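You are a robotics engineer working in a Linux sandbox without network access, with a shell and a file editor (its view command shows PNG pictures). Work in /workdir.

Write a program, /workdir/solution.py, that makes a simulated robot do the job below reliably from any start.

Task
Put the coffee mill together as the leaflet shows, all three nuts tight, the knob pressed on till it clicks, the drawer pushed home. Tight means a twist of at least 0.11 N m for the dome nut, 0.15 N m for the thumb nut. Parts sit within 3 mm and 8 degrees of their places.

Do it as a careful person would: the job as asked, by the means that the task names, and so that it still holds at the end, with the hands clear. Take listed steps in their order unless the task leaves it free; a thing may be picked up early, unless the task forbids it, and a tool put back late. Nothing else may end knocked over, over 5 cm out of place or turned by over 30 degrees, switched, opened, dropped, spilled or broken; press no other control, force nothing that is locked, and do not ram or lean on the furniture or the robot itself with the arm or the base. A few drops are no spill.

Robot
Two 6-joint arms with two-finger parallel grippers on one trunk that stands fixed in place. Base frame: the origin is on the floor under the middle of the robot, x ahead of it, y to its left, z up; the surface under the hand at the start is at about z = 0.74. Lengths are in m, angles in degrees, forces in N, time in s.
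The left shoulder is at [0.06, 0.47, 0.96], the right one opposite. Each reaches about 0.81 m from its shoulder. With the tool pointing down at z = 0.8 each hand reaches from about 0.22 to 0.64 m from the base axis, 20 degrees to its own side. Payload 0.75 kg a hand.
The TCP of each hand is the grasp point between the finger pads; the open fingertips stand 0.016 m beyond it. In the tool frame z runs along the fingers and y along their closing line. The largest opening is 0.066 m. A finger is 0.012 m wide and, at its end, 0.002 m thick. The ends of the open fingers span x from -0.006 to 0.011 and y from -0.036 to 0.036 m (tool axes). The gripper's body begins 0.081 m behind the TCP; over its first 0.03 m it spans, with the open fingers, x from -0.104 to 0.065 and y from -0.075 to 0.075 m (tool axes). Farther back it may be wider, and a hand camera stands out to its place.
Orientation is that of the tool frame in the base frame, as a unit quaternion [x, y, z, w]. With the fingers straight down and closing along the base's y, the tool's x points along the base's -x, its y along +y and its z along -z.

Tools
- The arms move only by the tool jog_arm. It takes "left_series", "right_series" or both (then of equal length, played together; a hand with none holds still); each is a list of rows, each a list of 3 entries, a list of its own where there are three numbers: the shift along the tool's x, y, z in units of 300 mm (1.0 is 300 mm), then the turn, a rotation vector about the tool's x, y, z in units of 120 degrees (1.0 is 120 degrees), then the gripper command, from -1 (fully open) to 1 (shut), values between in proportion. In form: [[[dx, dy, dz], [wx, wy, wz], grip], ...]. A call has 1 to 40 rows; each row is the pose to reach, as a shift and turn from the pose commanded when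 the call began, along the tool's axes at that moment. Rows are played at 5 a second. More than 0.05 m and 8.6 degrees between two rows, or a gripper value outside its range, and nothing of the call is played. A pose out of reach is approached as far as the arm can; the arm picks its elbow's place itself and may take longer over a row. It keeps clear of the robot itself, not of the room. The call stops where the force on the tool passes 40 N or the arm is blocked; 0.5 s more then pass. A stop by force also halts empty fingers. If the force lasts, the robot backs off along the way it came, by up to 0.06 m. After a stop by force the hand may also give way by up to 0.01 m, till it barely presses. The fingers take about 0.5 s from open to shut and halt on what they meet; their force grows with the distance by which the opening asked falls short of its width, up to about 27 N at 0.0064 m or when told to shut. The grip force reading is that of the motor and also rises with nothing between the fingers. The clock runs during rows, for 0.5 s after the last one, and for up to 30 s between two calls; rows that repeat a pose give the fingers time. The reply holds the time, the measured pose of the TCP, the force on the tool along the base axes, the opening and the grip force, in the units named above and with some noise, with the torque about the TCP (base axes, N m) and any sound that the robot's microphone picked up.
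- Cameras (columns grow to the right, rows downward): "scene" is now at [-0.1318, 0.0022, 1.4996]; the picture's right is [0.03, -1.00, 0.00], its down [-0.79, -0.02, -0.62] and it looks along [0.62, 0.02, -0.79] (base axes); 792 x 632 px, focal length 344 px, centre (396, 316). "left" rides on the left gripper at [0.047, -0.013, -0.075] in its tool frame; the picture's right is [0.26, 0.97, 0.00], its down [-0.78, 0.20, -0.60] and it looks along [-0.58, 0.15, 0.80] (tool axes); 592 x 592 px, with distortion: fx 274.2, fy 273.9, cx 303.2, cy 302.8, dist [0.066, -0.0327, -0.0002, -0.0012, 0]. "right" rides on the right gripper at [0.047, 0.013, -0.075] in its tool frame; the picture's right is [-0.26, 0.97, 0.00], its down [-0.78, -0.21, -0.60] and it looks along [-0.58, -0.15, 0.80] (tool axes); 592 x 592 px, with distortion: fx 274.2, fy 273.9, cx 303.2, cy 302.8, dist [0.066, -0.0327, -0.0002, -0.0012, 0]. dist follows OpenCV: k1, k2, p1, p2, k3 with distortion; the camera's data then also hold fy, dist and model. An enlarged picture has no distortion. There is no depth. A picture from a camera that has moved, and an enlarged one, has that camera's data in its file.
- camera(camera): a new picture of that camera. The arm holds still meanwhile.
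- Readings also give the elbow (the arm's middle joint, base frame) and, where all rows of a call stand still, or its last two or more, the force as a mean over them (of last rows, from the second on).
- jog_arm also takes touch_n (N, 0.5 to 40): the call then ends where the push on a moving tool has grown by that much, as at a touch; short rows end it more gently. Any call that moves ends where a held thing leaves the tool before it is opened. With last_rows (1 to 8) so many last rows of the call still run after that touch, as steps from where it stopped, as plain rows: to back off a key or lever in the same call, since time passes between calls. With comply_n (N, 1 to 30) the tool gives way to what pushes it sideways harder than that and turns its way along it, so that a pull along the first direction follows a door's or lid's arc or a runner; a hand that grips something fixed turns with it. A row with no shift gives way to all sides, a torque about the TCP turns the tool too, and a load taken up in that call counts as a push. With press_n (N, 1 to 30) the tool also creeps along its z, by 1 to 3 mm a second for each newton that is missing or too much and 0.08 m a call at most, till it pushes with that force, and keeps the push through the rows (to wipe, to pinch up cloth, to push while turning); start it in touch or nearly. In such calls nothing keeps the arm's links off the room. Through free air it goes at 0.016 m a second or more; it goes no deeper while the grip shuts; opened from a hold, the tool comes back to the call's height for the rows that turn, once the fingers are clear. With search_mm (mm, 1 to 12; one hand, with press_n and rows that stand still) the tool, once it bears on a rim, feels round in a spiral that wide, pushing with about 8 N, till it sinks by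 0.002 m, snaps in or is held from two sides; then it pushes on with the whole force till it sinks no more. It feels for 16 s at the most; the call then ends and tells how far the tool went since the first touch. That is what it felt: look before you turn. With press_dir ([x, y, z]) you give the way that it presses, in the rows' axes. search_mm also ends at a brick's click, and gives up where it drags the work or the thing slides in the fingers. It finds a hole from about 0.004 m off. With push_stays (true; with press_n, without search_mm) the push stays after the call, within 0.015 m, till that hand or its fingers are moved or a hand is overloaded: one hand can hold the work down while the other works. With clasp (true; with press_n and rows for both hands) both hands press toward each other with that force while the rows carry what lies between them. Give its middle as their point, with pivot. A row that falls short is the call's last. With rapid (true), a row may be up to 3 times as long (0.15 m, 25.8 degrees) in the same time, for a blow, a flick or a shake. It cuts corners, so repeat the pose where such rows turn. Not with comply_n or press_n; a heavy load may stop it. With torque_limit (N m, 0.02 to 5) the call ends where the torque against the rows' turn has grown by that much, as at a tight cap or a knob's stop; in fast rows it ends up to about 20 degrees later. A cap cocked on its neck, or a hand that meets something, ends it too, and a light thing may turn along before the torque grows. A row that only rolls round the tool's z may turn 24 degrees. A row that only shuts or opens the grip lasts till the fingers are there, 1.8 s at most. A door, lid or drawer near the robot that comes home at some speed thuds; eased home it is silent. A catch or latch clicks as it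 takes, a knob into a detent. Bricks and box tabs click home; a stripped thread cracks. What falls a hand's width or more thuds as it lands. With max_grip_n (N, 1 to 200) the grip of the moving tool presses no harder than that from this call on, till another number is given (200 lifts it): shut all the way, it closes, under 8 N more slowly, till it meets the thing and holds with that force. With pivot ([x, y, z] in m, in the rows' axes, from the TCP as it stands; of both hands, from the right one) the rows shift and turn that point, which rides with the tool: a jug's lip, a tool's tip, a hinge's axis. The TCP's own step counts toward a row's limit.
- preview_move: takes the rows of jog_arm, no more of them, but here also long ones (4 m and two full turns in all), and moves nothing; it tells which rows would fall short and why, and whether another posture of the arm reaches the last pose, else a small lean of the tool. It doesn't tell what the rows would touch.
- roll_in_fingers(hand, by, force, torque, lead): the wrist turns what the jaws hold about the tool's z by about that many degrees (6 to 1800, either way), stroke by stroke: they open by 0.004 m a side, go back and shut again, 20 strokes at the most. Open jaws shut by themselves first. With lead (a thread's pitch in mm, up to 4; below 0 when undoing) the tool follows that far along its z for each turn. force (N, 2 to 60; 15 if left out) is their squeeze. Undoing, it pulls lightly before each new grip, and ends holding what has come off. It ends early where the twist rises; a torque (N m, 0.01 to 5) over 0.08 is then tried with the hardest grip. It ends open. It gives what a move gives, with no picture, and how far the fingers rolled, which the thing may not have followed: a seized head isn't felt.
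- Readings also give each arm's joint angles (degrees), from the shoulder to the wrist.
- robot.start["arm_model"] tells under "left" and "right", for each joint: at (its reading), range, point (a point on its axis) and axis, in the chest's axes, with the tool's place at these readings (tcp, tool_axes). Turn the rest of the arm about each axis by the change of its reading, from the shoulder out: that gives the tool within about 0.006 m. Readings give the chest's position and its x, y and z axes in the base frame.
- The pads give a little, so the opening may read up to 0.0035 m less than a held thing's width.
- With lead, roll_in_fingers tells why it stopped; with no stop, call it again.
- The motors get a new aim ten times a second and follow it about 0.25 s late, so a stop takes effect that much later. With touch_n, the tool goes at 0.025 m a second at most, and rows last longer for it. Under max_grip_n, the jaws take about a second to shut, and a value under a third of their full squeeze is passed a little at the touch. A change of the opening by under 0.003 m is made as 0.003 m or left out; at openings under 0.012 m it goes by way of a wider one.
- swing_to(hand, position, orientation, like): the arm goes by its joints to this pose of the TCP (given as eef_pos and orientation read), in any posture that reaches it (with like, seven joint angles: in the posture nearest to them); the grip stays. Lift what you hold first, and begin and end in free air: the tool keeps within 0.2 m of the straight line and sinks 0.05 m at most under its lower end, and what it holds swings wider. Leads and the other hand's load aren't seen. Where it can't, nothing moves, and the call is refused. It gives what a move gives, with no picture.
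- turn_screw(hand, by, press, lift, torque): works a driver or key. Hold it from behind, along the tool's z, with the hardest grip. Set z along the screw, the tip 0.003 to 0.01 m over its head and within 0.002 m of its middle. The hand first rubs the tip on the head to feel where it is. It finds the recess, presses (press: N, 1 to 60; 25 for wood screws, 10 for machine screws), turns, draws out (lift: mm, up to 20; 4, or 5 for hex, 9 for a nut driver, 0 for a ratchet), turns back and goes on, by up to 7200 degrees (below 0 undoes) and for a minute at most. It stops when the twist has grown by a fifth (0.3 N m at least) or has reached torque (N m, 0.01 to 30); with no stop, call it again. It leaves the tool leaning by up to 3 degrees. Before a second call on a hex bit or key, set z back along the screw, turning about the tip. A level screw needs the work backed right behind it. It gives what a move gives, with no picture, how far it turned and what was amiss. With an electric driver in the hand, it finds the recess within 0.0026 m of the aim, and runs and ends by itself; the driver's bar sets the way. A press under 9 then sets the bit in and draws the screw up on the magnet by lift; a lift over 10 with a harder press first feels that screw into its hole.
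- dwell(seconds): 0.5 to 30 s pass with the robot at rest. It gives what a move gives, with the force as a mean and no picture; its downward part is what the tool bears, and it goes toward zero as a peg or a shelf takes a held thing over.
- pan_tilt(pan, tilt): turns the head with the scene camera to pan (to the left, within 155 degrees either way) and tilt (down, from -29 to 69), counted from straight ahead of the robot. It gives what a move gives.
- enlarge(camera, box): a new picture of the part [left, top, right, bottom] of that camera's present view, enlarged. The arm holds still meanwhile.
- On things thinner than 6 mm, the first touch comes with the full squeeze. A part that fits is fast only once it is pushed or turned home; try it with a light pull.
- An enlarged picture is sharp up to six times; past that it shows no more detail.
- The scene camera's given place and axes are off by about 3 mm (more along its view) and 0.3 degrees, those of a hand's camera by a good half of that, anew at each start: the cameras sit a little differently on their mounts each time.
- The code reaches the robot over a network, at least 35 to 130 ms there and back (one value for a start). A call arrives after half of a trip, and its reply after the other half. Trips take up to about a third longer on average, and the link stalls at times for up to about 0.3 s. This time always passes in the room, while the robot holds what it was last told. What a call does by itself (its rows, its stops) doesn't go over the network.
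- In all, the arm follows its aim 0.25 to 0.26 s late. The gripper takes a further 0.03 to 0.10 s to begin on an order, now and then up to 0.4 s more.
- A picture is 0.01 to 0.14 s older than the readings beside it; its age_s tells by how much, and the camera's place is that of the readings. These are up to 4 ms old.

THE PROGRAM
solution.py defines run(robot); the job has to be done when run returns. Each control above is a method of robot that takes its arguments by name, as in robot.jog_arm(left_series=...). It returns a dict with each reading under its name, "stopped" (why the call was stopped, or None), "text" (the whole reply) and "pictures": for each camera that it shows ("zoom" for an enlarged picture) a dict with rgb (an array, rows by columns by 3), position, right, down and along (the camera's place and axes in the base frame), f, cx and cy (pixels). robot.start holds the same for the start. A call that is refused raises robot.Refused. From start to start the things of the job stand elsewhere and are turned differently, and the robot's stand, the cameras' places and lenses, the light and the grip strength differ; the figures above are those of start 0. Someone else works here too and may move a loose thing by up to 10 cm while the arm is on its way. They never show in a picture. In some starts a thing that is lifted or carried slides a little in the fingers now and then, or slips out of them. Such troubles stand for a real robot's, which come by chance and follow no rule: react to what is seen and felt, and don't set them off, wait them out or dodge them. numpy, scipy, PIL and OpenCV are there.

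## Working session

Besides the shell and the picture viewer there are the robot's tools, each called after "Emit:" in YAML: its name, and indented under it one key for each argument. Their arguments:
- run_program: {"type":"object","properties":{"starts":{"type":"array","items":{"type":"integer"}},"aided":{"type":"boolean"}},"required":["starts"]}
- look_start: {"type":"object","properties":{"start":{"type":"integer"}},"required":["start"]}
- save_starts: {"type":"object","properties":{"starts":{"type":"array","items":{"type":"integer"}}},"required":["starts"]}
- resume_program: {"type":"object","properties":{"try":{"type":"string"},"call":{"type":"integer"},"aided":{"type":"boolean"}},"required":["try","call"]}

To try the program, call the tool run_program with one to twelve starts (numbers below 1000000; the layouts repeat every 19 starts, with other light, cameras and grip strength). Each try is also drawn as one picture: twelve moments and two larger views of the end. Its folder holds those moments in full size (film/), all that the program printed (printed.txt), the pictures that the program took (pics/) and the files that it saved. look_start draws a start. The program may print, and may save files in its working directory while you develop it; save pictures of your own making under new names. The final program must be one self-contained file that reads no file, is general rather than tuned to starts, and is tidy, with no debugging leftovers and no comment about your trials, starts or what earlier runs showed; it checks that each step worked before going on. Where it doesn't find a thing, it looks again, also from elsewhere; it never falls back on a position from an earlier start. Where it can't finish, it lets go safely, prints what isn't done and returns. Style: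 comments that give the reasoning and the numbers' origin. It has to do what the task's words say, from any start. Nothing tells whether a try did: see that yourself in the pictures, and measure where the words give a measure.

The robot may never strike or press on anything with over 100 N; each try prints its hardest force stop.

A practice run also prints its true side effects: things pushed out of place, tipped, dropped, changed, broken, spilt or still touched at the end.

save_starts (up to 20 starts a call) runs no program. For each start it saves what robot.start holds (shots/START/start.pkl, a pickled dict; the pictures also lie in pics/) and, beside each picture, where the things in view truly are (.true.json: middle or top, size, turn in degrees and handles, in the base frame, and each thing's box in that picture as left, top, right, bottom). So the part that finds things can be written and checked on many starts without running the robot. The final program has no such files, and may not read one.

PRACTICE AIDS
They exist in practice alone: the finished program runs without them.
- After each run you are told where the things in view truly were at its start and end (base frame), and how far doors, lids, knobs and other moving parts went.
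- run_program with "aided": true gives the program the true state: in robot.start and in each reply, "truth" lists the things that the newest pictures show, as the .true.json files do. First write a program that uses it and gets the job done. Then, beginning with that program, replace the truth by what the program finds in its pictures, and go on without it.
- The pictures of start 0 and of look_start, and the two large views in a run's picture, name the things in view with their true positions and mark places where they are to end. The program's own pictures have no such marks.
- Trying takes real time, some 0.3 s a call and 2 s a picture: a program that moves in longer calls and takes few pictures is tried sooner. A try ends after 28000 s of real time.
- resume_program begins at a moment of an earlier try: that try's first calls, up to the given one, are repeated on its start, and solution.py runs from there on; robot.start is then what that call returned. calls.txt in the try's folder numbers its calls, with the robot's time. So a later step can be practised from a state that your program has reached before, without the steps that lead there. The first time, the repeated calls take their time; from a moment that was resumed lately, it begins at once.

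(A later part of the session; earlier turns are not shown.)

```bash
cd /workdir; awk '/^plan drawer/{p=1} p' runs/038_start10/log.txt | grep -v "creep\|opening\|rated" | cut -c1-220 | head -150
```

```text
plan drawer left 3.24 tilt 28 28
 fit 13 call 52 t 93.8: drawer [-3.8 -0.6 -0.4] [-0.4 -0.3 -0.6] | drawer:0.90(399)
 fit 14 call 55 t 96.2: drawer [ 0.3 -0.9 -0. ] [-0.3 -0.1 -0. ] | drawer:0.81(395)
pick drawer left miss [-0.5  0.2  0.5] [ 0.1 -0.2 -0.2]
gap 0.0555 0.056600000000000004
 fit 15 call 63 t 103.9: drawer [-1.2 0.1 -0.4] [-0.  0.6 0.2] | drawer:0.89(373)
slant 0.028658184856209717 -1.0
 fit 16 call 66 t 107.6: case [-2.  1.4 -0.2] [-0.1 0.1 -0.1]; drawer [-0.2 -0.1 -0.2] [-0.3 -0.1 0.3] | case:0.96(281)/0.00(0) drawer:0.86(373)/0.80(373)
  TRUE drawer [  -6.1 -173.    23. ] yaw -6 tilt 0 | mine [  -5.2 -172.7   24.5] -6 | case [369. -28.] 143.0
drawer [  -5.2 -110.7   14.5] [ 0.1 -0.1 -5.8]
drawer [ -6.5 -92.3   2.5] [ 0.1 -0.1 -5.9]
 fit 17 call 80 t 118.0: case [-1.6 -4.3 -0. ] [-0.1 0.  0.1]; drawer [-0. -0. -0.] [-0. -0. -0.] | case:0.96(338)/0.93(45) drawer:0.84(373)/0.79(373)
  TRUE drawer [  -6.5 -155.8   10. ] yaw -6 tilt 1 | mine [  -4.8 -159.8   12.1] -6 | case [369. -28.] 143.0
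drawer [ -4.8 -97.8   2.1] [ 0.1 -0.2 -5.9]
drawer [ -5.1 -85.2   0.7] [-0.6 -0.4 -6.1]
drawer [-10.4 -84.2  -0.4] [ 1.1  1.  -5.4]
drawer [ -7.  -70.1  -2.3] [ 0.7 -0.6 -3.2]
 fit 18 call 116 t 146.1: case [ 1.6 -0.9 0.3] [-0. -0. 0.]; drawer [ 0.6 0.1 -0.7] [ 0. -5.4 0.2] | case:0.91(276)/0.00(1) drawer:0.90(346)/0.86(342)
  TRUE drawer [  -2.7 -131.     3. ] yaw -2 tilt 5 | mine [  -4.7 -130.7    5.2] -4 | case [370. -31.] 142.0
drawer [ -4.7 -68.7  -4.8] [ 6.2 -0.7 -3.6]
drawer [ -2.9 -67.5  -4.8] [ 3.2 -2.  -1.2]
 fit 19 call 127 t 154.1: case [ 0.5 -0.5 0.2] [ 0. -0.1 -0. ]; drawer [-0.1 0. -1. ] [-0.9 -3.4 1.1] | case:0.99(284)/0.00(1) drawer:0.86(351)/0.82(350)
  TRUE drawer [  -0.7 -129.     2. ] yaw 0 tilt 5 | mine [  -2.3 -129.2    4.7] -2 | case [370. -31.] 142.0
drawer [ -2.3 -67.2  -5.3] [ 6.7 -0.8 -1.8]
 fit 20 call 131 t 160.0: case [-0.2 1.5 -0.3] [-0.  0.1 -0.1]; drawer [-0.1 -0.1 0.6] [-0.6 -0.1 -0.7] | case:0.96(313)/0.00(0) drawer:0.92(384)/0.70(384)
  TRUE drawer [  -2.8 -169.5   23. ] yaw -4 tilt 1 | mine [  -5.3 -171.3   25.6] -5 | case [370. -31.] 142.0
drawer [  -5.3 -109.3   15.6] [-0.1  0.4 -4.7]
drawer [ -7.2 -93.2   2. ] [ 0.   0.1 -5.9]
 fit 21 call 145 t 170.3: case [-2.4 -1.3 -0.2] [-0.  0. -0.2]; drawer [-0. -0. -0.2] [-0.2 -0.3 0.1] | case:0.96(363)/0.98(43) drawer:0.82(388)/0.81(388)
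  TRUE drawer [  -3.6 -154.5   10. ] yaw -5 tilt 1 | mine [  -7.  -158.9   12. ] -6 | case [370. -31.] 142.0
drawer [ -7.  -96.9   2. ] [ 0.2  0.2 -5.6]
drawer [ -6.4 -86.1  -1.2] [ 1.   0.3 -5.6]
drawer [ -7.9 -85.6  -0.5] [ 1.8  0.5 -4.6]
drawer [ -6.9 -69.1  -1.5] [ 0.4 -0.1 -3.1]
 fit 22 call 173 t 192.0: case [ 0.6 -0.8 0.3] [ 0.1 -0.1 -0.1]; drawer [ 0.5 0.1 -1.1] [ 0.6 -4.5 -0.3] | case:0.93(294)/0.75(4) drawer:0.91(354)/0.79(354)
  TRUE drawer [  -5.  -130.9    4. ] yaw -3 tilt 4 | mine [  -4.7 -131.2    6.7] -3 | case [368. -34.] 143.0
drawer [ -4.7 -69.2  -3.3] [ 5.  -0.8 -2.9]
drawer [ -2.3 -65.8  -3.4] [ 2.4 -1.7 -0.5]
 fit 23 call 185 t 200.9: case [ 1.7 -0.  0.5] [ 0.1 -0.  0.2]; drawer [ 0.1 -0. -1. ] [-0.6 -3.2 0.3] | case:0.97(308)/0.13(15) drawer:0.85(364)/0.77(364)
  TRUE drawer [  -1.6 -128.4    3. ] yaw 0 tilt 5 | mine [  -1.  -126.6    5.5] -1 | case [368. -34.] 143.0
drawer [ -1.  -64.6  -4.5] [ 5.6 -1.1 -0.8]
drawer [ -1.7 -62.7  -3.3] [ 2.4 -0.8 -0.1]
 fit 24 call 196 t 208.9: case [ 0.1 -0.3 0.2] [ 0. -0. 0.]; drawer [ 0.5 -0.2 -0.8] [-0.2 -2.8 -0. ] | case:0.98(316)/0.11(19) drawer:0.84(365)/0.83(365)
  TRUE drawer [  -2.  -126.2    3. ] yaw 0 tilt 5 | mine [  -0.4 -125.4    6. ] 0 | case [368. -34.] 143.0
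drawer [ -0.4 -63.4  -4. ] [ 5.2 -0.6 -0.1]
 fit 25 call 200 t 214.9: case [-2.7 -1.1 -1.5] [-0.1 0.3 -0. ]; drawer [-0.2 0.1 0.1] [ 0.1 0.3 -0.3] | case:0.88(399)/0.83(48) drawer:0.89(394)/0.84(394)
  TRUE drawer [  -4.3 -170.4   22. ] yaw -6 tilt 1 | mine [  -3.9 -175.5   26.2] -6 | case [369. -33.] 143.0
drawer [  -3.9 -113.5   16.2] [-0.6 -0.7 -5.7]
drawer [ -7.4 -92.    0.2] [ 0.3  0.4 -5.6]
 fit 26 call 215 t 226.4: case [ 1.6 -0.7 0.9] [-0. -0.1 0.1]; drawer [ 0.1 -0.1 -0.3] [ 0.4 -2.7 -0.6] | case:0.92(376)/0.87(39) drawer:0.82(395)/0.83(394)
  TRUE drawer [  -5.8 -149.4    4. ] yaw -5 tilt 3 | mine [  -4.4 -154.1    8.2] -5 | case [369. -33.] 143.0
drawer [ -4.4 -92.1  -1.8] [ 3.  -0.5 -5.1]
drawer [ -7.1 -87.2  -1.6] [ 1.4  0.  -6. ]
drawer [ -8.2 -84.5  -3.5] [ 2.5  0.4 -4.8]
drawer [ -6.7 -75.4  -4.9] [ 3.2  0.2 -2.5]
 fit 27 call 241 t 246.5: case [ 0.8 -0.1 0.3] [ 0.1 -0.2 -0.1]; drawer [ 0.4 -0.1 -0.5] [ 0.3 -3.7 0.4] | case:1.00(314)/0.00(3) drawer:0.80(379)/0.85(377)
  TRUE drawer [  -3.6 -138.    -2. ] yaw -2 tilt 7 | mine [  -5.1 -137.     2.9] -3 | case [368. -36.] 142.0
drawer [ -5.1 -75.   -7.1] [ 7.2 -0.1 -2.9]
drawer [ -1.5 -72.9  -5.6] [ 3.9 -0.8  0.1]
 fit 28 call 252 t 254.8: case [ 0.2 -0.1 0.5] [ 0.1 0. -0.2]; drawer [ 0.1 -0. -0.4] [-0.2 -3.1 0.1] | case:0.88(334)/0.00(3) drawer:0.92(380)/0.90(380)
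  TRUE drawer [   0.4 -136.2   -2. ] yaw 1 tilt 7 | mine [  -0.2 -135.     3. ] 0 | case [368. -36.] 142.0
drawer [ -0.2 -73.   -7. ] [ 7.  -0.5  0.4]
 fit 29 call 257 t 267.6: drawer [-0.2 0.1 0. ] [-0.  0.9 -0.1] | drawer:0.89(397)
down 0.9980466634100793
relay drawer left [478.3  81.7 740. ] 0 0.3
 fit 30 call 282 t 302.9: drawer [-0.4 -2.  1.4] [-0.1 -0.3 -0.5] | drawer:0.93(399)
 fit 31 call 285 t 305.4: drawer [ 0.1 -0.2 -0.2] [-0.2 -0.3 -0.2] | drawer:0.90(399)
pick drawer left miss [-0.8 -0.1  0.5] [-0.1 -0.2 -0.2]
gap 0.0555 0.056600000000000004
 fit 32 call 294 t 314.1: drawer [-0.3 0.4 0.2] [-0.1 -0.3 0.3] | drawer:0.86(391)
 fit 33 call 296 t 317.3: drawer [0. 0. 0.] [ 0.1 0.1 -0.1] | drawer:0.83(391)
down 4.405430309697644
plan drawer left 2.35 tilt 28 28
 fit 34 call 308 t 329.6: drawer [ 0.6 -0.1 0.9] [-0.3 -0.5 0.1] | drawer:0.88(399)
 fit 35 call 311 t 332.0: drawer [ 0.3 -1.1 -1.1] [-0.1 -0.7 0.1] | drawer:0.86(396)
pick drawer left miss [ 1.4 -0.6 -0. ] [0.1 0.3 0.1]
gap 0.0555 0.056600000000000004
 fit 36 call 320 t 340.5: drawer [-1.4 0.1 -0.5] [-0.3 0.3 0. ] | drawer:0.85(373)
slant 0.02655034890547892 -1.0
 fit 37 call 323 t 346.2: case [-0.7 0.9 -0.3] [-0.2 -0.1 -0.2]; drawer [-0.1 -0.1 -0.3] [-0. -0.1 0.3] | case:0.99(286)/0.00(0) drawer:0.87(373)/0.80(373)
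  TRUE drawer [  -2.  -171.8   21. ] yaw -6 tilt 1 | mine [  -2.5 -170.9   22.6] -6 | case [369. -34.] 142.0
drawer [  -2.5 -108.9   12.6] [-0.1 -0.9 -6.2]
drawer [ -6.1 -92.7   0.8] [ 0.1 -0.1 -6.3]
 fit 38 call 338 t 357.5: case [-3.4 -3.1 -0.1] [-0.1 -0.1 -0.1]; drawer [-0. -0. -0.1] [-0.1 -0.1 0. ] | case:0.97(344)/0.85(46) drawer:0.86(373)/0.78(373)
  TRUE drawer [  -5.1 -156.4    9. ] yaw -6 tilt 0 | mine [  -5.9 -160.4   10.6] -6 | case [369. -34.] 142.0
drawer [ -5.9 -98.4   0.6] [ 0.2 -0.2 -6.1]
drawer [ -5.5 -84.9   0.2] [ 0.7 -0.1 -7. ]
drawer [-10.1 -85.3  -0.9] [ 1.3  0.6 -6. ]
drawer [ -7.1 -69.6  -2.2] [ 1.8 -1.1 -3.2]
 fit 39 call 369 t 381.5: case [ 1.4 -1.3 0.4] [ 0. -0.  0.1]; drawer [ 0.7 0.1 -0.6] [ 0.3 -3.6 0.2] | case:0.86(278)/0.00(1) drawer:0.88(339)/0.78(338)
  TRUE drawer [  -5.  -133.6    3. ] yaw -3 tilt 4 | mine [  -5.1 -131.3    5.8] -4 | case [367. -38.] 142.0
drawer [ -5.1 -69.3  -4.2] [ 5.6 -1.3 -3.9]
drawer [ -3.4 -67.8  -5.9] [ 3.4 -2.6 -1.9]
 fit 40 call 380 t 389.7: case [ 0.2 -0.6 0.1] [-0. -0. 0.]; drawer [-0.1 0.1 -0.9] [-1.4 -4.1 0.9] | case:0.89(284)/0.00(1) drawer:0.88(349)/0.83(349)
  TRUE drawer [  -1.5 -131.8    0. ] yaw -1 tilt 6 | mine [  -2.9 -129.6    3.4] -2 | case [368. -38.] 142.0
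drawer [ -2.9 -67.6  -6.6] [ 7.6 -0.9 -2.2]
 fit 41 call 384 t 395.8: case [-1.  0.6 -0.6] [0. 0.2 0. ]; drawer [-0.1 -0.1 0.5] [-0.6 1. -0.5] | case:0.97(334)/0.75(24) drawer:0.85(382)/0.72(382)
  TRUE drawer [  -2.7 -170.3   19. ] yaw -5 tilt 2 | mine [  -3.2 -173.    23.5] -5 | case [368. -36.] 142.0
drawer [  -3.2 -111.    13.5] [-1.2 -0.1 -5.5]
drawer [ -7.  -91.9   2.1] [-0.1 -0.1 -6. ]
 fit 42 call 398 t 406.5: case [ 0.3 -1.9 0.1] [ 0. -0. 0.]; drawer [-0. 0. 0.] [ 0. -0.6 -0.1] | case:0.94(362)/0.95(43) drawer:0.86(382)/0.75(382)
  TRUE drawer [  -5.5 -152.1   10. ] yaw -5 tilt 0 | mine [  -5.1 -155.8   11.3] -6 | case [368. -36.] 142.0
drawer [ -5.1 -93.8   1.3] [ 0.6 -0.2 -5.9]
drawer [ -6.6 -83.4  -1.8] [ 0.7  0.2 -5.7]
drawer [ -9.7 -85.1  -3.2] [ 2.6  1.1 -5.4]
drawer [ -6.6 -77.3  -5.4] [ 3.2 -0.3 -2.4]
 fit 43 call 424 t 426.6: case [ 1.1 -1.1 0.3] [ 0. -0.1 0. ]; drawer [ 0.4 -0. -0.7] [ 0.4 -4.3 0.4] | case:0.97(295)/0.00(1) drawer:0.91(364)/0.74(364)
  TRUE drawer [  -3.9 -140.8   -1. ] yaw -2 tilt 7 | mine [  -4.4 -138.9    2.7] -3 | case [368. -40.] 142.0
drawer [ -4.4 -76.9  -7.3] [ 7.6 -0.6 -2.9]
drawer [ -2.  -75.1  -7.2] [ 4.7 -1.9 -0.8]
 fit 44 call 435 t 434.9: case [ 0.2 -0.4 0.3] [ 0. -0. -0.]; drawer [-0.1 0.1 -1. ] [-0.8 -3.6 0.6] | case:0.97(300)/0.00(0) drawer:0.87(369)/0.77(370)
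  TRUE drawer [  -1.1 -138.2   -2. ] yaw 0 tilt 7 | mine [  -1.4 -136.7    2. ] -1 | case [368. -40.] 142.0
drawer [ -1.4 -74.7  -8. ] [ 8.3 -0.9 -1. ]
 fit 45 call 439 t 440.8: case [-2.1 -1.1 -0.8] [-0.2 0.2 -0.1]; drawer [-0. -0.  0.4] [-0.4 1.5 -0.2] | case:0.88(399)/0.85(52) drawer:0.92(391)/0.78(391)
  TRUE drawer [  -2.1 -171.    18. ] yaw -5 tilt 2 | mine [  -3.5 -175.6   23.5] -6 | case [368. -40.] 142.0
drawer [  -3.5 -113.6   13.5] [-1.6 -0.3 -5.7]
drawer [ -6.7 -92.9  -1.7] [-0.   0.3 -5.7]
 fit 46 call 456 t 453.7: case [ 1.3 -1.4 0.4] [ 0.1 -0. -0.1]; drawer [ 0.2 0.1 -0.5] [ 0.8 -4.4 -0.9] | case:0.92(385)/0.81(31) drawer:0.85(390)/0.75(389)
  TRUE drawer [  -3.5 -152.3    2. ] yaw -4 tilt 4 | mine [  -3.3 -155.     6. ] -5 | case [368. -40.] 142.0
drawer [ -3.3 -93.   -4. ] [ 4.4 -0.8 -4.8]
drawer [ -7.3 -87.3  -5.4] [ 3.2  0.2 -6.1]
drawer [ -9.5 -83.2  -6.8] [ 5.   0.6 -5.7]
drawer [ -6.8 -78.3  -6.3] [ 4.2 -0.2 -1.9]
 fit 47 call 487 t 477.8: case [1.3 0.1 0.4] [ 0.1 -0.2 0. ]; drawer [ 0.4 -0.3 -1.3] [ 0.9 -3.4 0.8] | case:0.98(313)/0.00(3) drawer:0.87(378)/0.84(378)
  TRUE drawer [  -2.2 -141.5   -2. ] yaw -1 tilt 7 | mine [  -4.7 -139.6    2.4] -3 | case [368. -43.] 141.0
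drawer [ -4.7 -77.6  -7.6] [ 7.8 -1.  -2.9]
drawer [ -1.9 -75.1  -6.4] [ 4.4 -1.7 -0.4]
 fit 48 call 498 t 486.1: case [ 0.6 -0.4 0.1] [ 0.  0. -0.2]; drawer [ 0.2 -0.1 -0.6] [-1.2 -3.1 -0.2] | case:0.99(320)/0.75(4) drawer:0.84(379)/0.85(379)
  TRUE drawer [   1.3 -138.2   -2. ] yaw 1 tilt 7 | mine [  -0.2 -137.4    2.7] 0 | case [369. -43.] 141.0
drawer [ -0.2 -75.4  -7.3] [ 7.4 -0.6  0.3]
 fit 49 call 503 t 498.3: drawer [-0.5 0.3 0.8] [0.8 4.5 0.8] | drawer:0.77(391)
down 0.3459738426686565
plan drawer left 3.96 tilt 28 28
 fit 50 call 528 t 531.6: drawer [ 1.3 -3.2 1.3] [ 0.4 -0.5 -0.4] | drawer:0.84(399)
 fit 51 call 531 t 534.3: drawer [ 0.5 -0.4 -0.5] [ 0.1 -0.3 0.1] | drawer:0.78(394)
pick drawer left miss [1.  1.5 0.9] [-0.4  0.2  0.3]
gap 0.0555 0.056600000000000004
 fit 52 call 540 t 543.0: drawer [ 0.2 0.2 -0.3] [-0.3 -0.4 -0. ] | drawer:0.71(377)
slant 0.023315973728884592 -1.0
 fit 53 call 544 t 555.4: case [-0.8 0.6 -0.1] [-0.2 -0.1 -0.1]; drawer [ 0.1 -0. -0.5] [ 0.7 -0.4 0.1] | case:0.97(287)/0.00(0) drawer:0.90(378)/0.61(377)
  TRUE drawer [  -2.4 -171.4   21. ] yaw -6 tilt 1 | mine [  -3.5 -170.7   22.8] -7 | case [369. -43.] 141.0
drawer [  -3.5 -108.7   12.8] [ 0.3 -1.3 -6.5]
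drawer [ -5.8 -92.9   1.2] [-0.  -0.3 -6. ]
 fit 54 call 555 t 563.6: case [-1.5 -4.1 -0.6] [-0.1 -0. -0.1]; drawer [-0. -0. -0.1] [ 0.1 -0.2 0. ] | case:0.96(345)/0.93(46) drawer:0.94(378)/0.59(378)
  TRUE drawer [  -3.8 -156.4    9. ] yaw -5 tilt 1 | mine [  -3.7 -160.7   11.3] -6 | case [369. -43.] 141.0
drawer [ -3.7 -98.7   1.3] [ 0.1 -0.4 -6. ]
drawer [ -6.6 -86.7   1.9] [-0.4  0.2 -6.1]
drawer [-10.6 -85.9   2.1] [-0.   1.1 -5.3]
drawer [ -7.  -69.7   0.5] [-0.1 -0.5 -3.2]
 fit 55 call 582 t 584.5: case [ 2.2 -0.5 0.6] [-0.1 -0.1 0. ]; drawer [ 0.2 0. -0.5] [ 0.4 -4.1 0.7] | case:0.97(273)/0.00(0) drawer:0.89(348)/0.86(346)
```

```bash
cd /workdir; cat src/j_mill.py
```

```text
# ---------------------------------------------------------------- fitting the parts

SHAFT_TIP, BRIDGE = 0.112, 0.029  # above the cone burr's foot; the hopper's bridge above its foot


class Seat:
    """Where a part sits on its parent, and the way there in mm above that place: where it first meets
    something (entry), from where on the fit is close (snug), from where it may be let go (slack), and
    where it then comes to rest. It fits after each turn by period, or any way round."""

    def __init__(self, parent, place, entry, snug, slack, rest=0, period=0):
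        self.parent, self.local, self.period = parent, shift(*np.array(place) * MM), period * DEG
        self.entry, self.snug, self.slack, self.rest = np.array([entry, snug, slack, rest]) * MM

    def pose(self, height=0.0):
        return self.parent.pose @ self.local @ shift(z=height)

    def nearest(self, goal, p):
        """The twin of goal that is least turned from p."""
        yaw = yaw_of(inv(goal) @ p)
        return goal @ spin(z=yaw - wrap(yaw, self.period) if self.period else yaw)

    def height(self, thing):
        """How far a part is above the seat; infinite if it is beside it or askew."""
        local = inv(self.pose()) @ thing.pose
        print('height', thing.kind.name, local[:3, 3] / MM, round(lean_of(local) / DEG, 1), round(wrap(yaw_of(local), self.period or 1e-6) / DEG))  # dev
        return local[2, 3] if norm(local[:2, 3]) < 3 * MM and lean_of(local) < 12 * DEG else np.inf

    def assume(self, thing, height):
        """Take a part to be that far above the seat."""
        thing.parent, thing.local = self.parent, inv(self.parent.pose) @ self.nearest(self.pose(height), thing.pose)


class Mill:
    """Puts parts into their seats."""

    def __init__(self, hands):
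        self.hands, self.bench = hands, hands.bench
        self.case, self.cone, self.crank = case, cone, crank = [self.bench.the(kind) for kind in (CASE, CONE, CRANK)]
        self.seats = {CONE: [Seat(case, (0, 0, 60), 12, 12, 6)],
                      RING: [Seat(case, (0, 0, 72), 100, 8, 4, period=90)],
                      HOPPER: [Seat(case, (0, 0, 80), 63, 13, 6, period=180)],
                      THUMB_NUT: [Seat(case, (x, 0, 84), 9, 9, 8, 6) for x in (-70, 70)],
                      BUSH: [Seat(case, (0, 0, 109), 63, 9, 5)],
                      SPRING: [Seat(cone, (0, 0, 67), 45, 36, 10, 2)],
                      COLLAR: [Seat(cone, (0, 0, 83), 29, 20, 8)],
                      CRANK: [Seat(cone, (0, 0, 92), 20, 11, 6, period=90)],
                      DOME_NUT: [Seat(cone, (0, 0, 102), 10, 10, 9, 7)],
                      KNOB: [Seat(crank, (72, 0, 10), 15, 15, 10, 2)]}

    # -------- measuring

    def doubts(self, *more):
        doubts = [Doubt(self.case, 2.5, (0.5, 0.5, 0.8), carry(self.case.pose, [0, 0, 0.09]))]
        cranked = self.crank.parent is self.cone
        if self.cone.parent is self.case:
            # The shaft has play in its bearing; it leans less once the bush holds it.
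            lean = 0.5 if self.bench.the(BUSH).parent is self.case else 1.5
            doubts.append(Doubt(self.cone, (0.1, 0.1, 0.3), (lean, lean, 4 * cranked)))
        if cranked:
            doubts.append(Doubt(self.crank, 0.3, (0.7, 0.7, 0)))
        return list({doubt.thing: doubt for doubt in doubts + list(more)}.values())

    def see(self, arm, points, *doubts):
        """Measure the mill in a whole picture and one enlarged round the points. It counts only if the
        case is in it. Tells what share of each thing's edges was found."""
        before = {thing: thing.local for thing in self.bench.things}
        found = self.bench.measure([self.bench.snap(arm), self.bench.snap(arm, points)], self.doubts(*doubts))
        if found[self.case] < 0.45:
            for thing, local in before.items():
                thing.local = local
            raise Trouble("the case is not where it was seen")
        return found

    def line_up(self, thing, target):
        """Measure a held part and the mill in the same pictures, so that the arm's errors drop out."""
        near = carry(target, list(product((-0.015, 0.015), repeat=3)))
        for _ in range(2):
            before = thing.local
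            if self.see(thing.parent, np.vstack([thing.corners, near]), self.hands.held_doubt(thing))[thing] > 0.5:
                return
            thing.local = before
            if not self.hands.see_held(thing):
                raise Trouble(f"the {thing.kind.name} has slipped in the fingers")

    def views(self, point, arm=None):
        """Yields an arm whose camera is on a point: the given one as it stands, then each from above."""
        seen = arm is not None
        if seen:
            yield arm
        for arm in sorted(self.bench.arms, key=lambda arm: norm(arm.links.shoulder - point)):
            tool = self.bench.viewpoint(arm, point, 0.07, tilt=10 * DEG)
            if tool is not None:
                self.bench.travel(arm, tool)
                seen = True
                yield arm
        if not seen:
            raise Trouble("no hand gets a view of the mill")

    def sits(self, thing, seat, arm=None):
        """Whether a part has come to rest in its seat. One that sticks on the way counts as loose again."""
        height = np.clip((inv(seat.pose()) @ thing.pose)[2, 3], 0, seat.slack)
        for arm in self.views(carry(seat.pose(), thing.kind.shape.middle * UP), arm):
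            seat.assume(thing, (height + min(height, seat.rest)) / 2)
            doubt = Doubt(thing, (0.5, 0.5, 2), (1.5, 1.5, 3 if seat.period else 0))
            support = self.see(arm, thing.corners, doubt)[thing]
            self.compare(thing)  # dev
            if support > 0.5:
                if seat.height(thing) < seat.rest + 3 * MM:
                    return True
                thing.attach(None)
                return False
        thing.parent = thing.local = None
        raise Trouble(f"the {thing.kind.name} is not to be seen in its place")

    # -------- fitting

    def lower(self, thing, seat, goal, **options):
        return thing.parent.creep(seat.nearest(goal, thing.pose) @ inv(thing.local), thing.local[:3, 3], **options)

    def thread(self, thing, seat):
        """Line a held part up and lower it into its seat."""
        self.line_up(thing, seat.pose(seat.entry))
        gate = seat.pose(seat.entry)
        if seat.entry > seat.snug:
            # First the bore goes over the shaft's tip, wherever that leans.
            gate = pose(gate, carry(self.cone.pose, [0, 0, SHAFT_TIP - BRIDGE * (thing.kind is HOPPER)]))
        if thing.kind in (RING, HOPPER):
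            # These have room round the shaft, and are lined up again above the close fit.
            self.lower(thing, seat, gate, fine=8 * MM, pace=4 * MM)
            if self.lower(thing, seat, seat.pose(seat.snug + 0.028), fine=0, pace=6 * MM) > 5 * MM:
                return
            self.line_up(thing, seat.pose(seat.snug))
            gate = seat.pose(seat.snug)
        self.lower(thing, seat, shift(z=MM) @ gate, exact=0.7 * MM)
        print('gate', offset(thing.pose, gate)[:3] / MM)  # dev
        # Once it is guided, the part decides where the hand goes.
        left = self.lower(thing, seat, seat.pose(seat.rest - MM), fine=np.inf, pace=np.clip(seat.entry / 10, 2 * MM, 4 * MM), gain=0.15)
        print('left', round(left / MM, 1), thing.parent.force)  # dev

    def offer(self, thing, seat):
        """Fetch a part and bring it into its seat, as far as it goes without force. Tells the arm."""
        def height():
            self.line_up(thing, seat.pose())
            return seat.height(thing)

        above = seat.entry + LEAD_IN
        plan = self.hands.fetch(thing, Target(twins(seat.pose(), seat.period), above))
        arm = plan.arm
        self.bench.travel(arm, shift(z=above) @ plan.goal @ inv(thing.local))
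        for attempt in range(5):
            self.thread(thing, seat)
            left = height()
            if seat.slack < left < np.inf and (attempt % 2 or thing is not self.crank and left < seat.snug + 3 * MM):
                arm.press(-UP, 8, search_mm=3)
                left = height()
            if left < seat.slack:
                return arm
            arm.hold()
            arm.rise(above + 0.01 - (inv(seat.pose()) @ thing.pose)[2, 3])
            if thing is self.crank and left < seat.snug + 2 * MM:
                # It rode on the square. Its hole has 15 degrees of play, so three turns cover all.
                self.cone.local = self.cone.local @ spin(z=30 * DEG)
        raise Trouble(f"the {thing.kind.name} does not go into its place")

    def put_in(self, thing, seat):
        if thing.parent is seat.parent and self.sits(thing, seat):
            return
        for _ in range(3):
            if thing is self.crank and thing.local is not None:
                self.see_square()
            arm = self.offer(thing, seat)
            self.hands.release(thing, seat.parent)
            if self.sits(thing, seat, arm):
                return
        raise Trouble(f"the {thing.kind.name} sticks above its place")

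    def add(self, kind):
        self.put_in(self.bench.the(kind), self.seats[kind][0])

    def see_square(self):
        """Find out how the square on the shaft is turned."""
        arm = next(self.views(carry(self.cone.pose, [0, 0, 0.098])))
        self.see(arm, carry(self.cone.pose, SQUARE.corners * [4, 4, 1]))
        picture = self.bench.snap(arm, carry(self.cone.pose, SQUARE.corners))
        turns = [spin(z=angle * DEG) for angle in range(-45, 45, 3)]
        evidence = self.bench.evidence(picture, SQUARE, [self.cone.pose @ turn for turn in turns], self.cone)
        self.cone.local = self.cone.local @ turns[evidence.argmax()]
        self.compare(self.cone)  # dev

    def see_crank(self, views):
        """Find out how far the shaft has turned with the crank on it; the shaft leans toward the crank.
        A finger may hide the crank, so views are added till one direction stands out."""
        turns, evidence = np.array([spin(z=angle * DEG) for angle in range(0, 360, 3)]), 0
        for arm in views:
            places = self.case.pose @ turns @ self.cone.local @ self.crank.local
            evidence = evidence + self.bench.evidence(self.bench.snap(arm), CRANK.shape, places, self.crank)
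            rivals = np.roll(evidence, -evidence.argmax())[7:-6]
            print('crank seen', evidence.argmax() * 3, round(evidence.max()), round(rivals.max()))  # dev
            if evidence.max() > max(rivals.max(), 0) + 25:
                break
        self.cone.local = turns[evidence.argmax()] @ self.cone.local
        return arm

    def find_crank(self, arm=None):
        """The same from above, for when the crank may have swung."""
        return self.see_crank(self.views(carry(self.cone.pose, [0, 0, SHAFT_TIP + 0.02]), arm))

    # -------- the knob

    def press_knob(self):
        """Put the knob on the crank's pin and press it till it clicks. The shut fingertips press on its
        top: in the jaws it would be held askew and bind."""
        def clicked():
            return any(sound in arm.heard for arm in self.bench.arms for sound in ("snap", "click"))

        knob, seat, arm = self.bench.the(KNOB), self.seats[KNOB][0], None
        if knob.parent is self.crank:
            arm = self.find_crank()
        else:
            for each in self.bench.arms:
                each.heard = ""
            self.put_in(knob, seat)
        for _ in range(3):
            if clicked():
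                break
            plan = self.hands.plan(knob, None, Target([knob.pose], grips=KNOB_PRESSES))
            if plan is None:
                raise Trouble("no hand can press on the knob")
            arm, tool = plan.arm, plan.grip.tool
            self.bench.travel(arm, shift(z=HOVER) @ plan.goal @ tool)
            if self.see(arm, knob.corners, Doubt(knob, (0.5, 0.5, 2), (1, 1, 0)))[knob] < 0.5:
                raise Trouble("the knob is not where it was seen")
            arm.opening = 0.0
            arm.creep(knob.pose @ tool, TIPS, fine=10 * MM, pace=3 * MM)
            # Push fits take up to 30 N.
            for force in (15, 22, 30):
                if not clicked():
                    arm.press(-UP, force)
                    print('pressed', force, (inv(seat.pose()) @ arm.pose)[:3, 3] / MM, clicked())  # dev
            self.bench.retreat(arm, HOVER)
            arm.set_opening(arm.OPEN)
            arm = self.find_crank(arm)
        if not self.sits(knob, seat, arm):
            raise Trouble("the knob is not on its pin")
        if not clicked():
            print("The knob has borne 30 N, but no click was heard.")

    # -------- the drawer

    def drawer_at(self, distance, height=0.0):
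        """The drawer's pose that far out from home."""
        return self.case.pose @ DRAWER_HOME @ shift(y=-distance, z=height)

    def drawer_out(self):
        local = inv(self.drawer_at(0)) @ self.bench.the(DRAWER).pose
        print('drawer', local[:3, 3] / MM, rotvec(local) / DEG)  # dev
        return -local[1, 3]

    def drawer_entering(self, depth, aside=0, height=0, yaw=0):
        """The drawer's pose with its far end that deep in the opening, aside of its middle and above
        its floor (mm), and turned about that end (degrees)."""
        return self.drawer_at(-depth * MM, height * MM) @ standing(aside * MM, 0, 0, yaw * DEG) @ shift(y=-DRAWER_DEPTH)

    def back_out(self, drawer):
        """Draw the held drawer out of the opening, if it is in there, so that it can be lifted."""
        x, y, z = (inv(self.drawer_entering(-10)) @ drawer.pose)[:3, 3]
        if y > 0 and abs(x) < 0.03 and z < 0.03:
            drawer.parent.line(shift(*-self.case.pose[:3, 1] * (y + 0.012)) @ drawer.parent.pose, 0.05)

    def insert_drawer(self, arm):
        """Hold the drawer by its sides and put it into the opening, till the fingers are near the case.

        It has only 0.7 mm of room on each side. So it comes turned by 6 degrees, which puts one corner 6 mm
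        ahead. That corner enters well inside the opening; then the drawer goes sideways to the opening's
        edge, which lines the other corner up."""
        def place(depth, aside=0, height=0.5, yaw=0):
            return self.drawer_entering(depth, aside * side, height, yaw * side) @ inv(drawer.local)

        def move(tool, way, **options):
            arm.creep(tool, carry(drawer.local, [0, DRAWER_DEPTH, 0]), self.case.pose[:3, :3] @ unit(way), **options)
            self.drawer_out()  # dev

        def look():
            self.line_up(drawer, self.drawer_at(0))
            self.compare(drawer)  # dev
            return (DRAWER_DEPTH - self.drawer_out()) / MM

        drawer, run_up, last = self.bench.the(DRAWER), DRAWER_RUN_UP / MM, (DRAWER_DEPTH - DRAWER_LEFT) / MM
        start = shift(y=-last * MM - DRAWER_RUN_UP, z=DRAWER_RUN_UP)
        self.hands.fetch(drawer, Target([self.drawer_entering(last)], also=[start], grips=DRAWER_GRIPS, arms=[arm]))
        # With this corner ahead, straightening the drawer takes back some of the tilt that the swing gives the hand.
        side = -np.sign(carry(inv(self.case.pose), arm.links.shoulder)[0] * drawer_slant(arm, self.case.pose))
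        print('slant', drawer_slant(arm, self.case.pose), side)  # dev
        for _ in range(3):
            self.bench.travel(arm, place(-run_up, -2.5, run_up - 5, 6))
            look()
            # The leading corner comes down on the ledge before the opening, where the camera sees both.
            move(place(-6.5, -2.5, 1.5, 6), (0, 1, -1), exact=MM)
            look()
            move(place(0, -2.5, 1, 6), (0, 1, 0), swing=True)
            move(place(0.5, 1.3, 1, 6), (side, 0, 0), pace=1.5 * MM, swing=True)
            # A drawer that is stuck pushes the case along, so its depth is looked at after each stretch.
            before, depth = -np.inf, 3
            while before + 4 < depth < last - 5:
                entering = before < 0
                move(place(min(depth + 14, last), entering, yaw=3 * entering), (0, 1, 0), pace=3 * MM, gain=0.4, swing=True)
                arm.hold()
                before, depth = depth, look()
            if depth > last - 8:
                return self.hands.release(drawer, self.case)
            self.back_out(drawer)
        raise Trouble("the drawer does not go into the opening")

    def push_drawer(self):
        """Put the drawer in and push it home."""
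        def look():
            if self.see(arm, drawer.corners, Doubt(drawer, (0.5, 3, 0.7), (1.5, 0.3, 0.7)))[drawer] < 0.45:
                drawer.parent = drawer.local = None
                raise Trouble("the drawer is not in the opening")
            self.compare(drawer)  # dev
            return self.drawer_out()

        drawer = self.bench.the(DRAWER)
        self.bench.face_case()
        arm = min(self.bench.arms, key=lambda arm: drawer_effort(arm, self.case.pose[None])[0])
        if drawer.parent is not self.case:
            self.insert_drawer(arm)
        # The hand is aimed past home, as its joints give. The case then slides before anything is forced.
        for beyond in (2 * MM, 4 * MM, 6 * MM):
            before = shift(y=-self.drawer_out() - 0.012)
            plan = self.hands.plan(drawer, None, Target([self.drawer_at(0)], 0.01, [before], DRAWER_PUSHES, [arm]))
            if plan is None:
                raise Trouble("no hand can push the drawer")
            tool, ahead = plan.grip.tool, self.case.pose[:3, 1]
            arm.opening = plan.grip.width + 16 * MM
            self.bench.travel(arm, shift(z=HOVER) @ self.drawer_at(0) @ before @ tool)
            arm.creep(self.drawer_at(look() + 0.012) @ tool, fine=0, pace=4 * MM)
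            arm.creep(self.drawer_at(-beyond) @ tool, way=ahead, pace=4 * MM, swing=True)
            drawer.local = DRAWER_HOME
            arm.line(shift(*-0.015 * ahead + 0.01 * UP) @ arm.pose, 0.05)
            self.bench.retreat(arm, HOVER)
            if look() < 1.5 * MM:
                return
        raise Trouble("the drawer does not go home")
```

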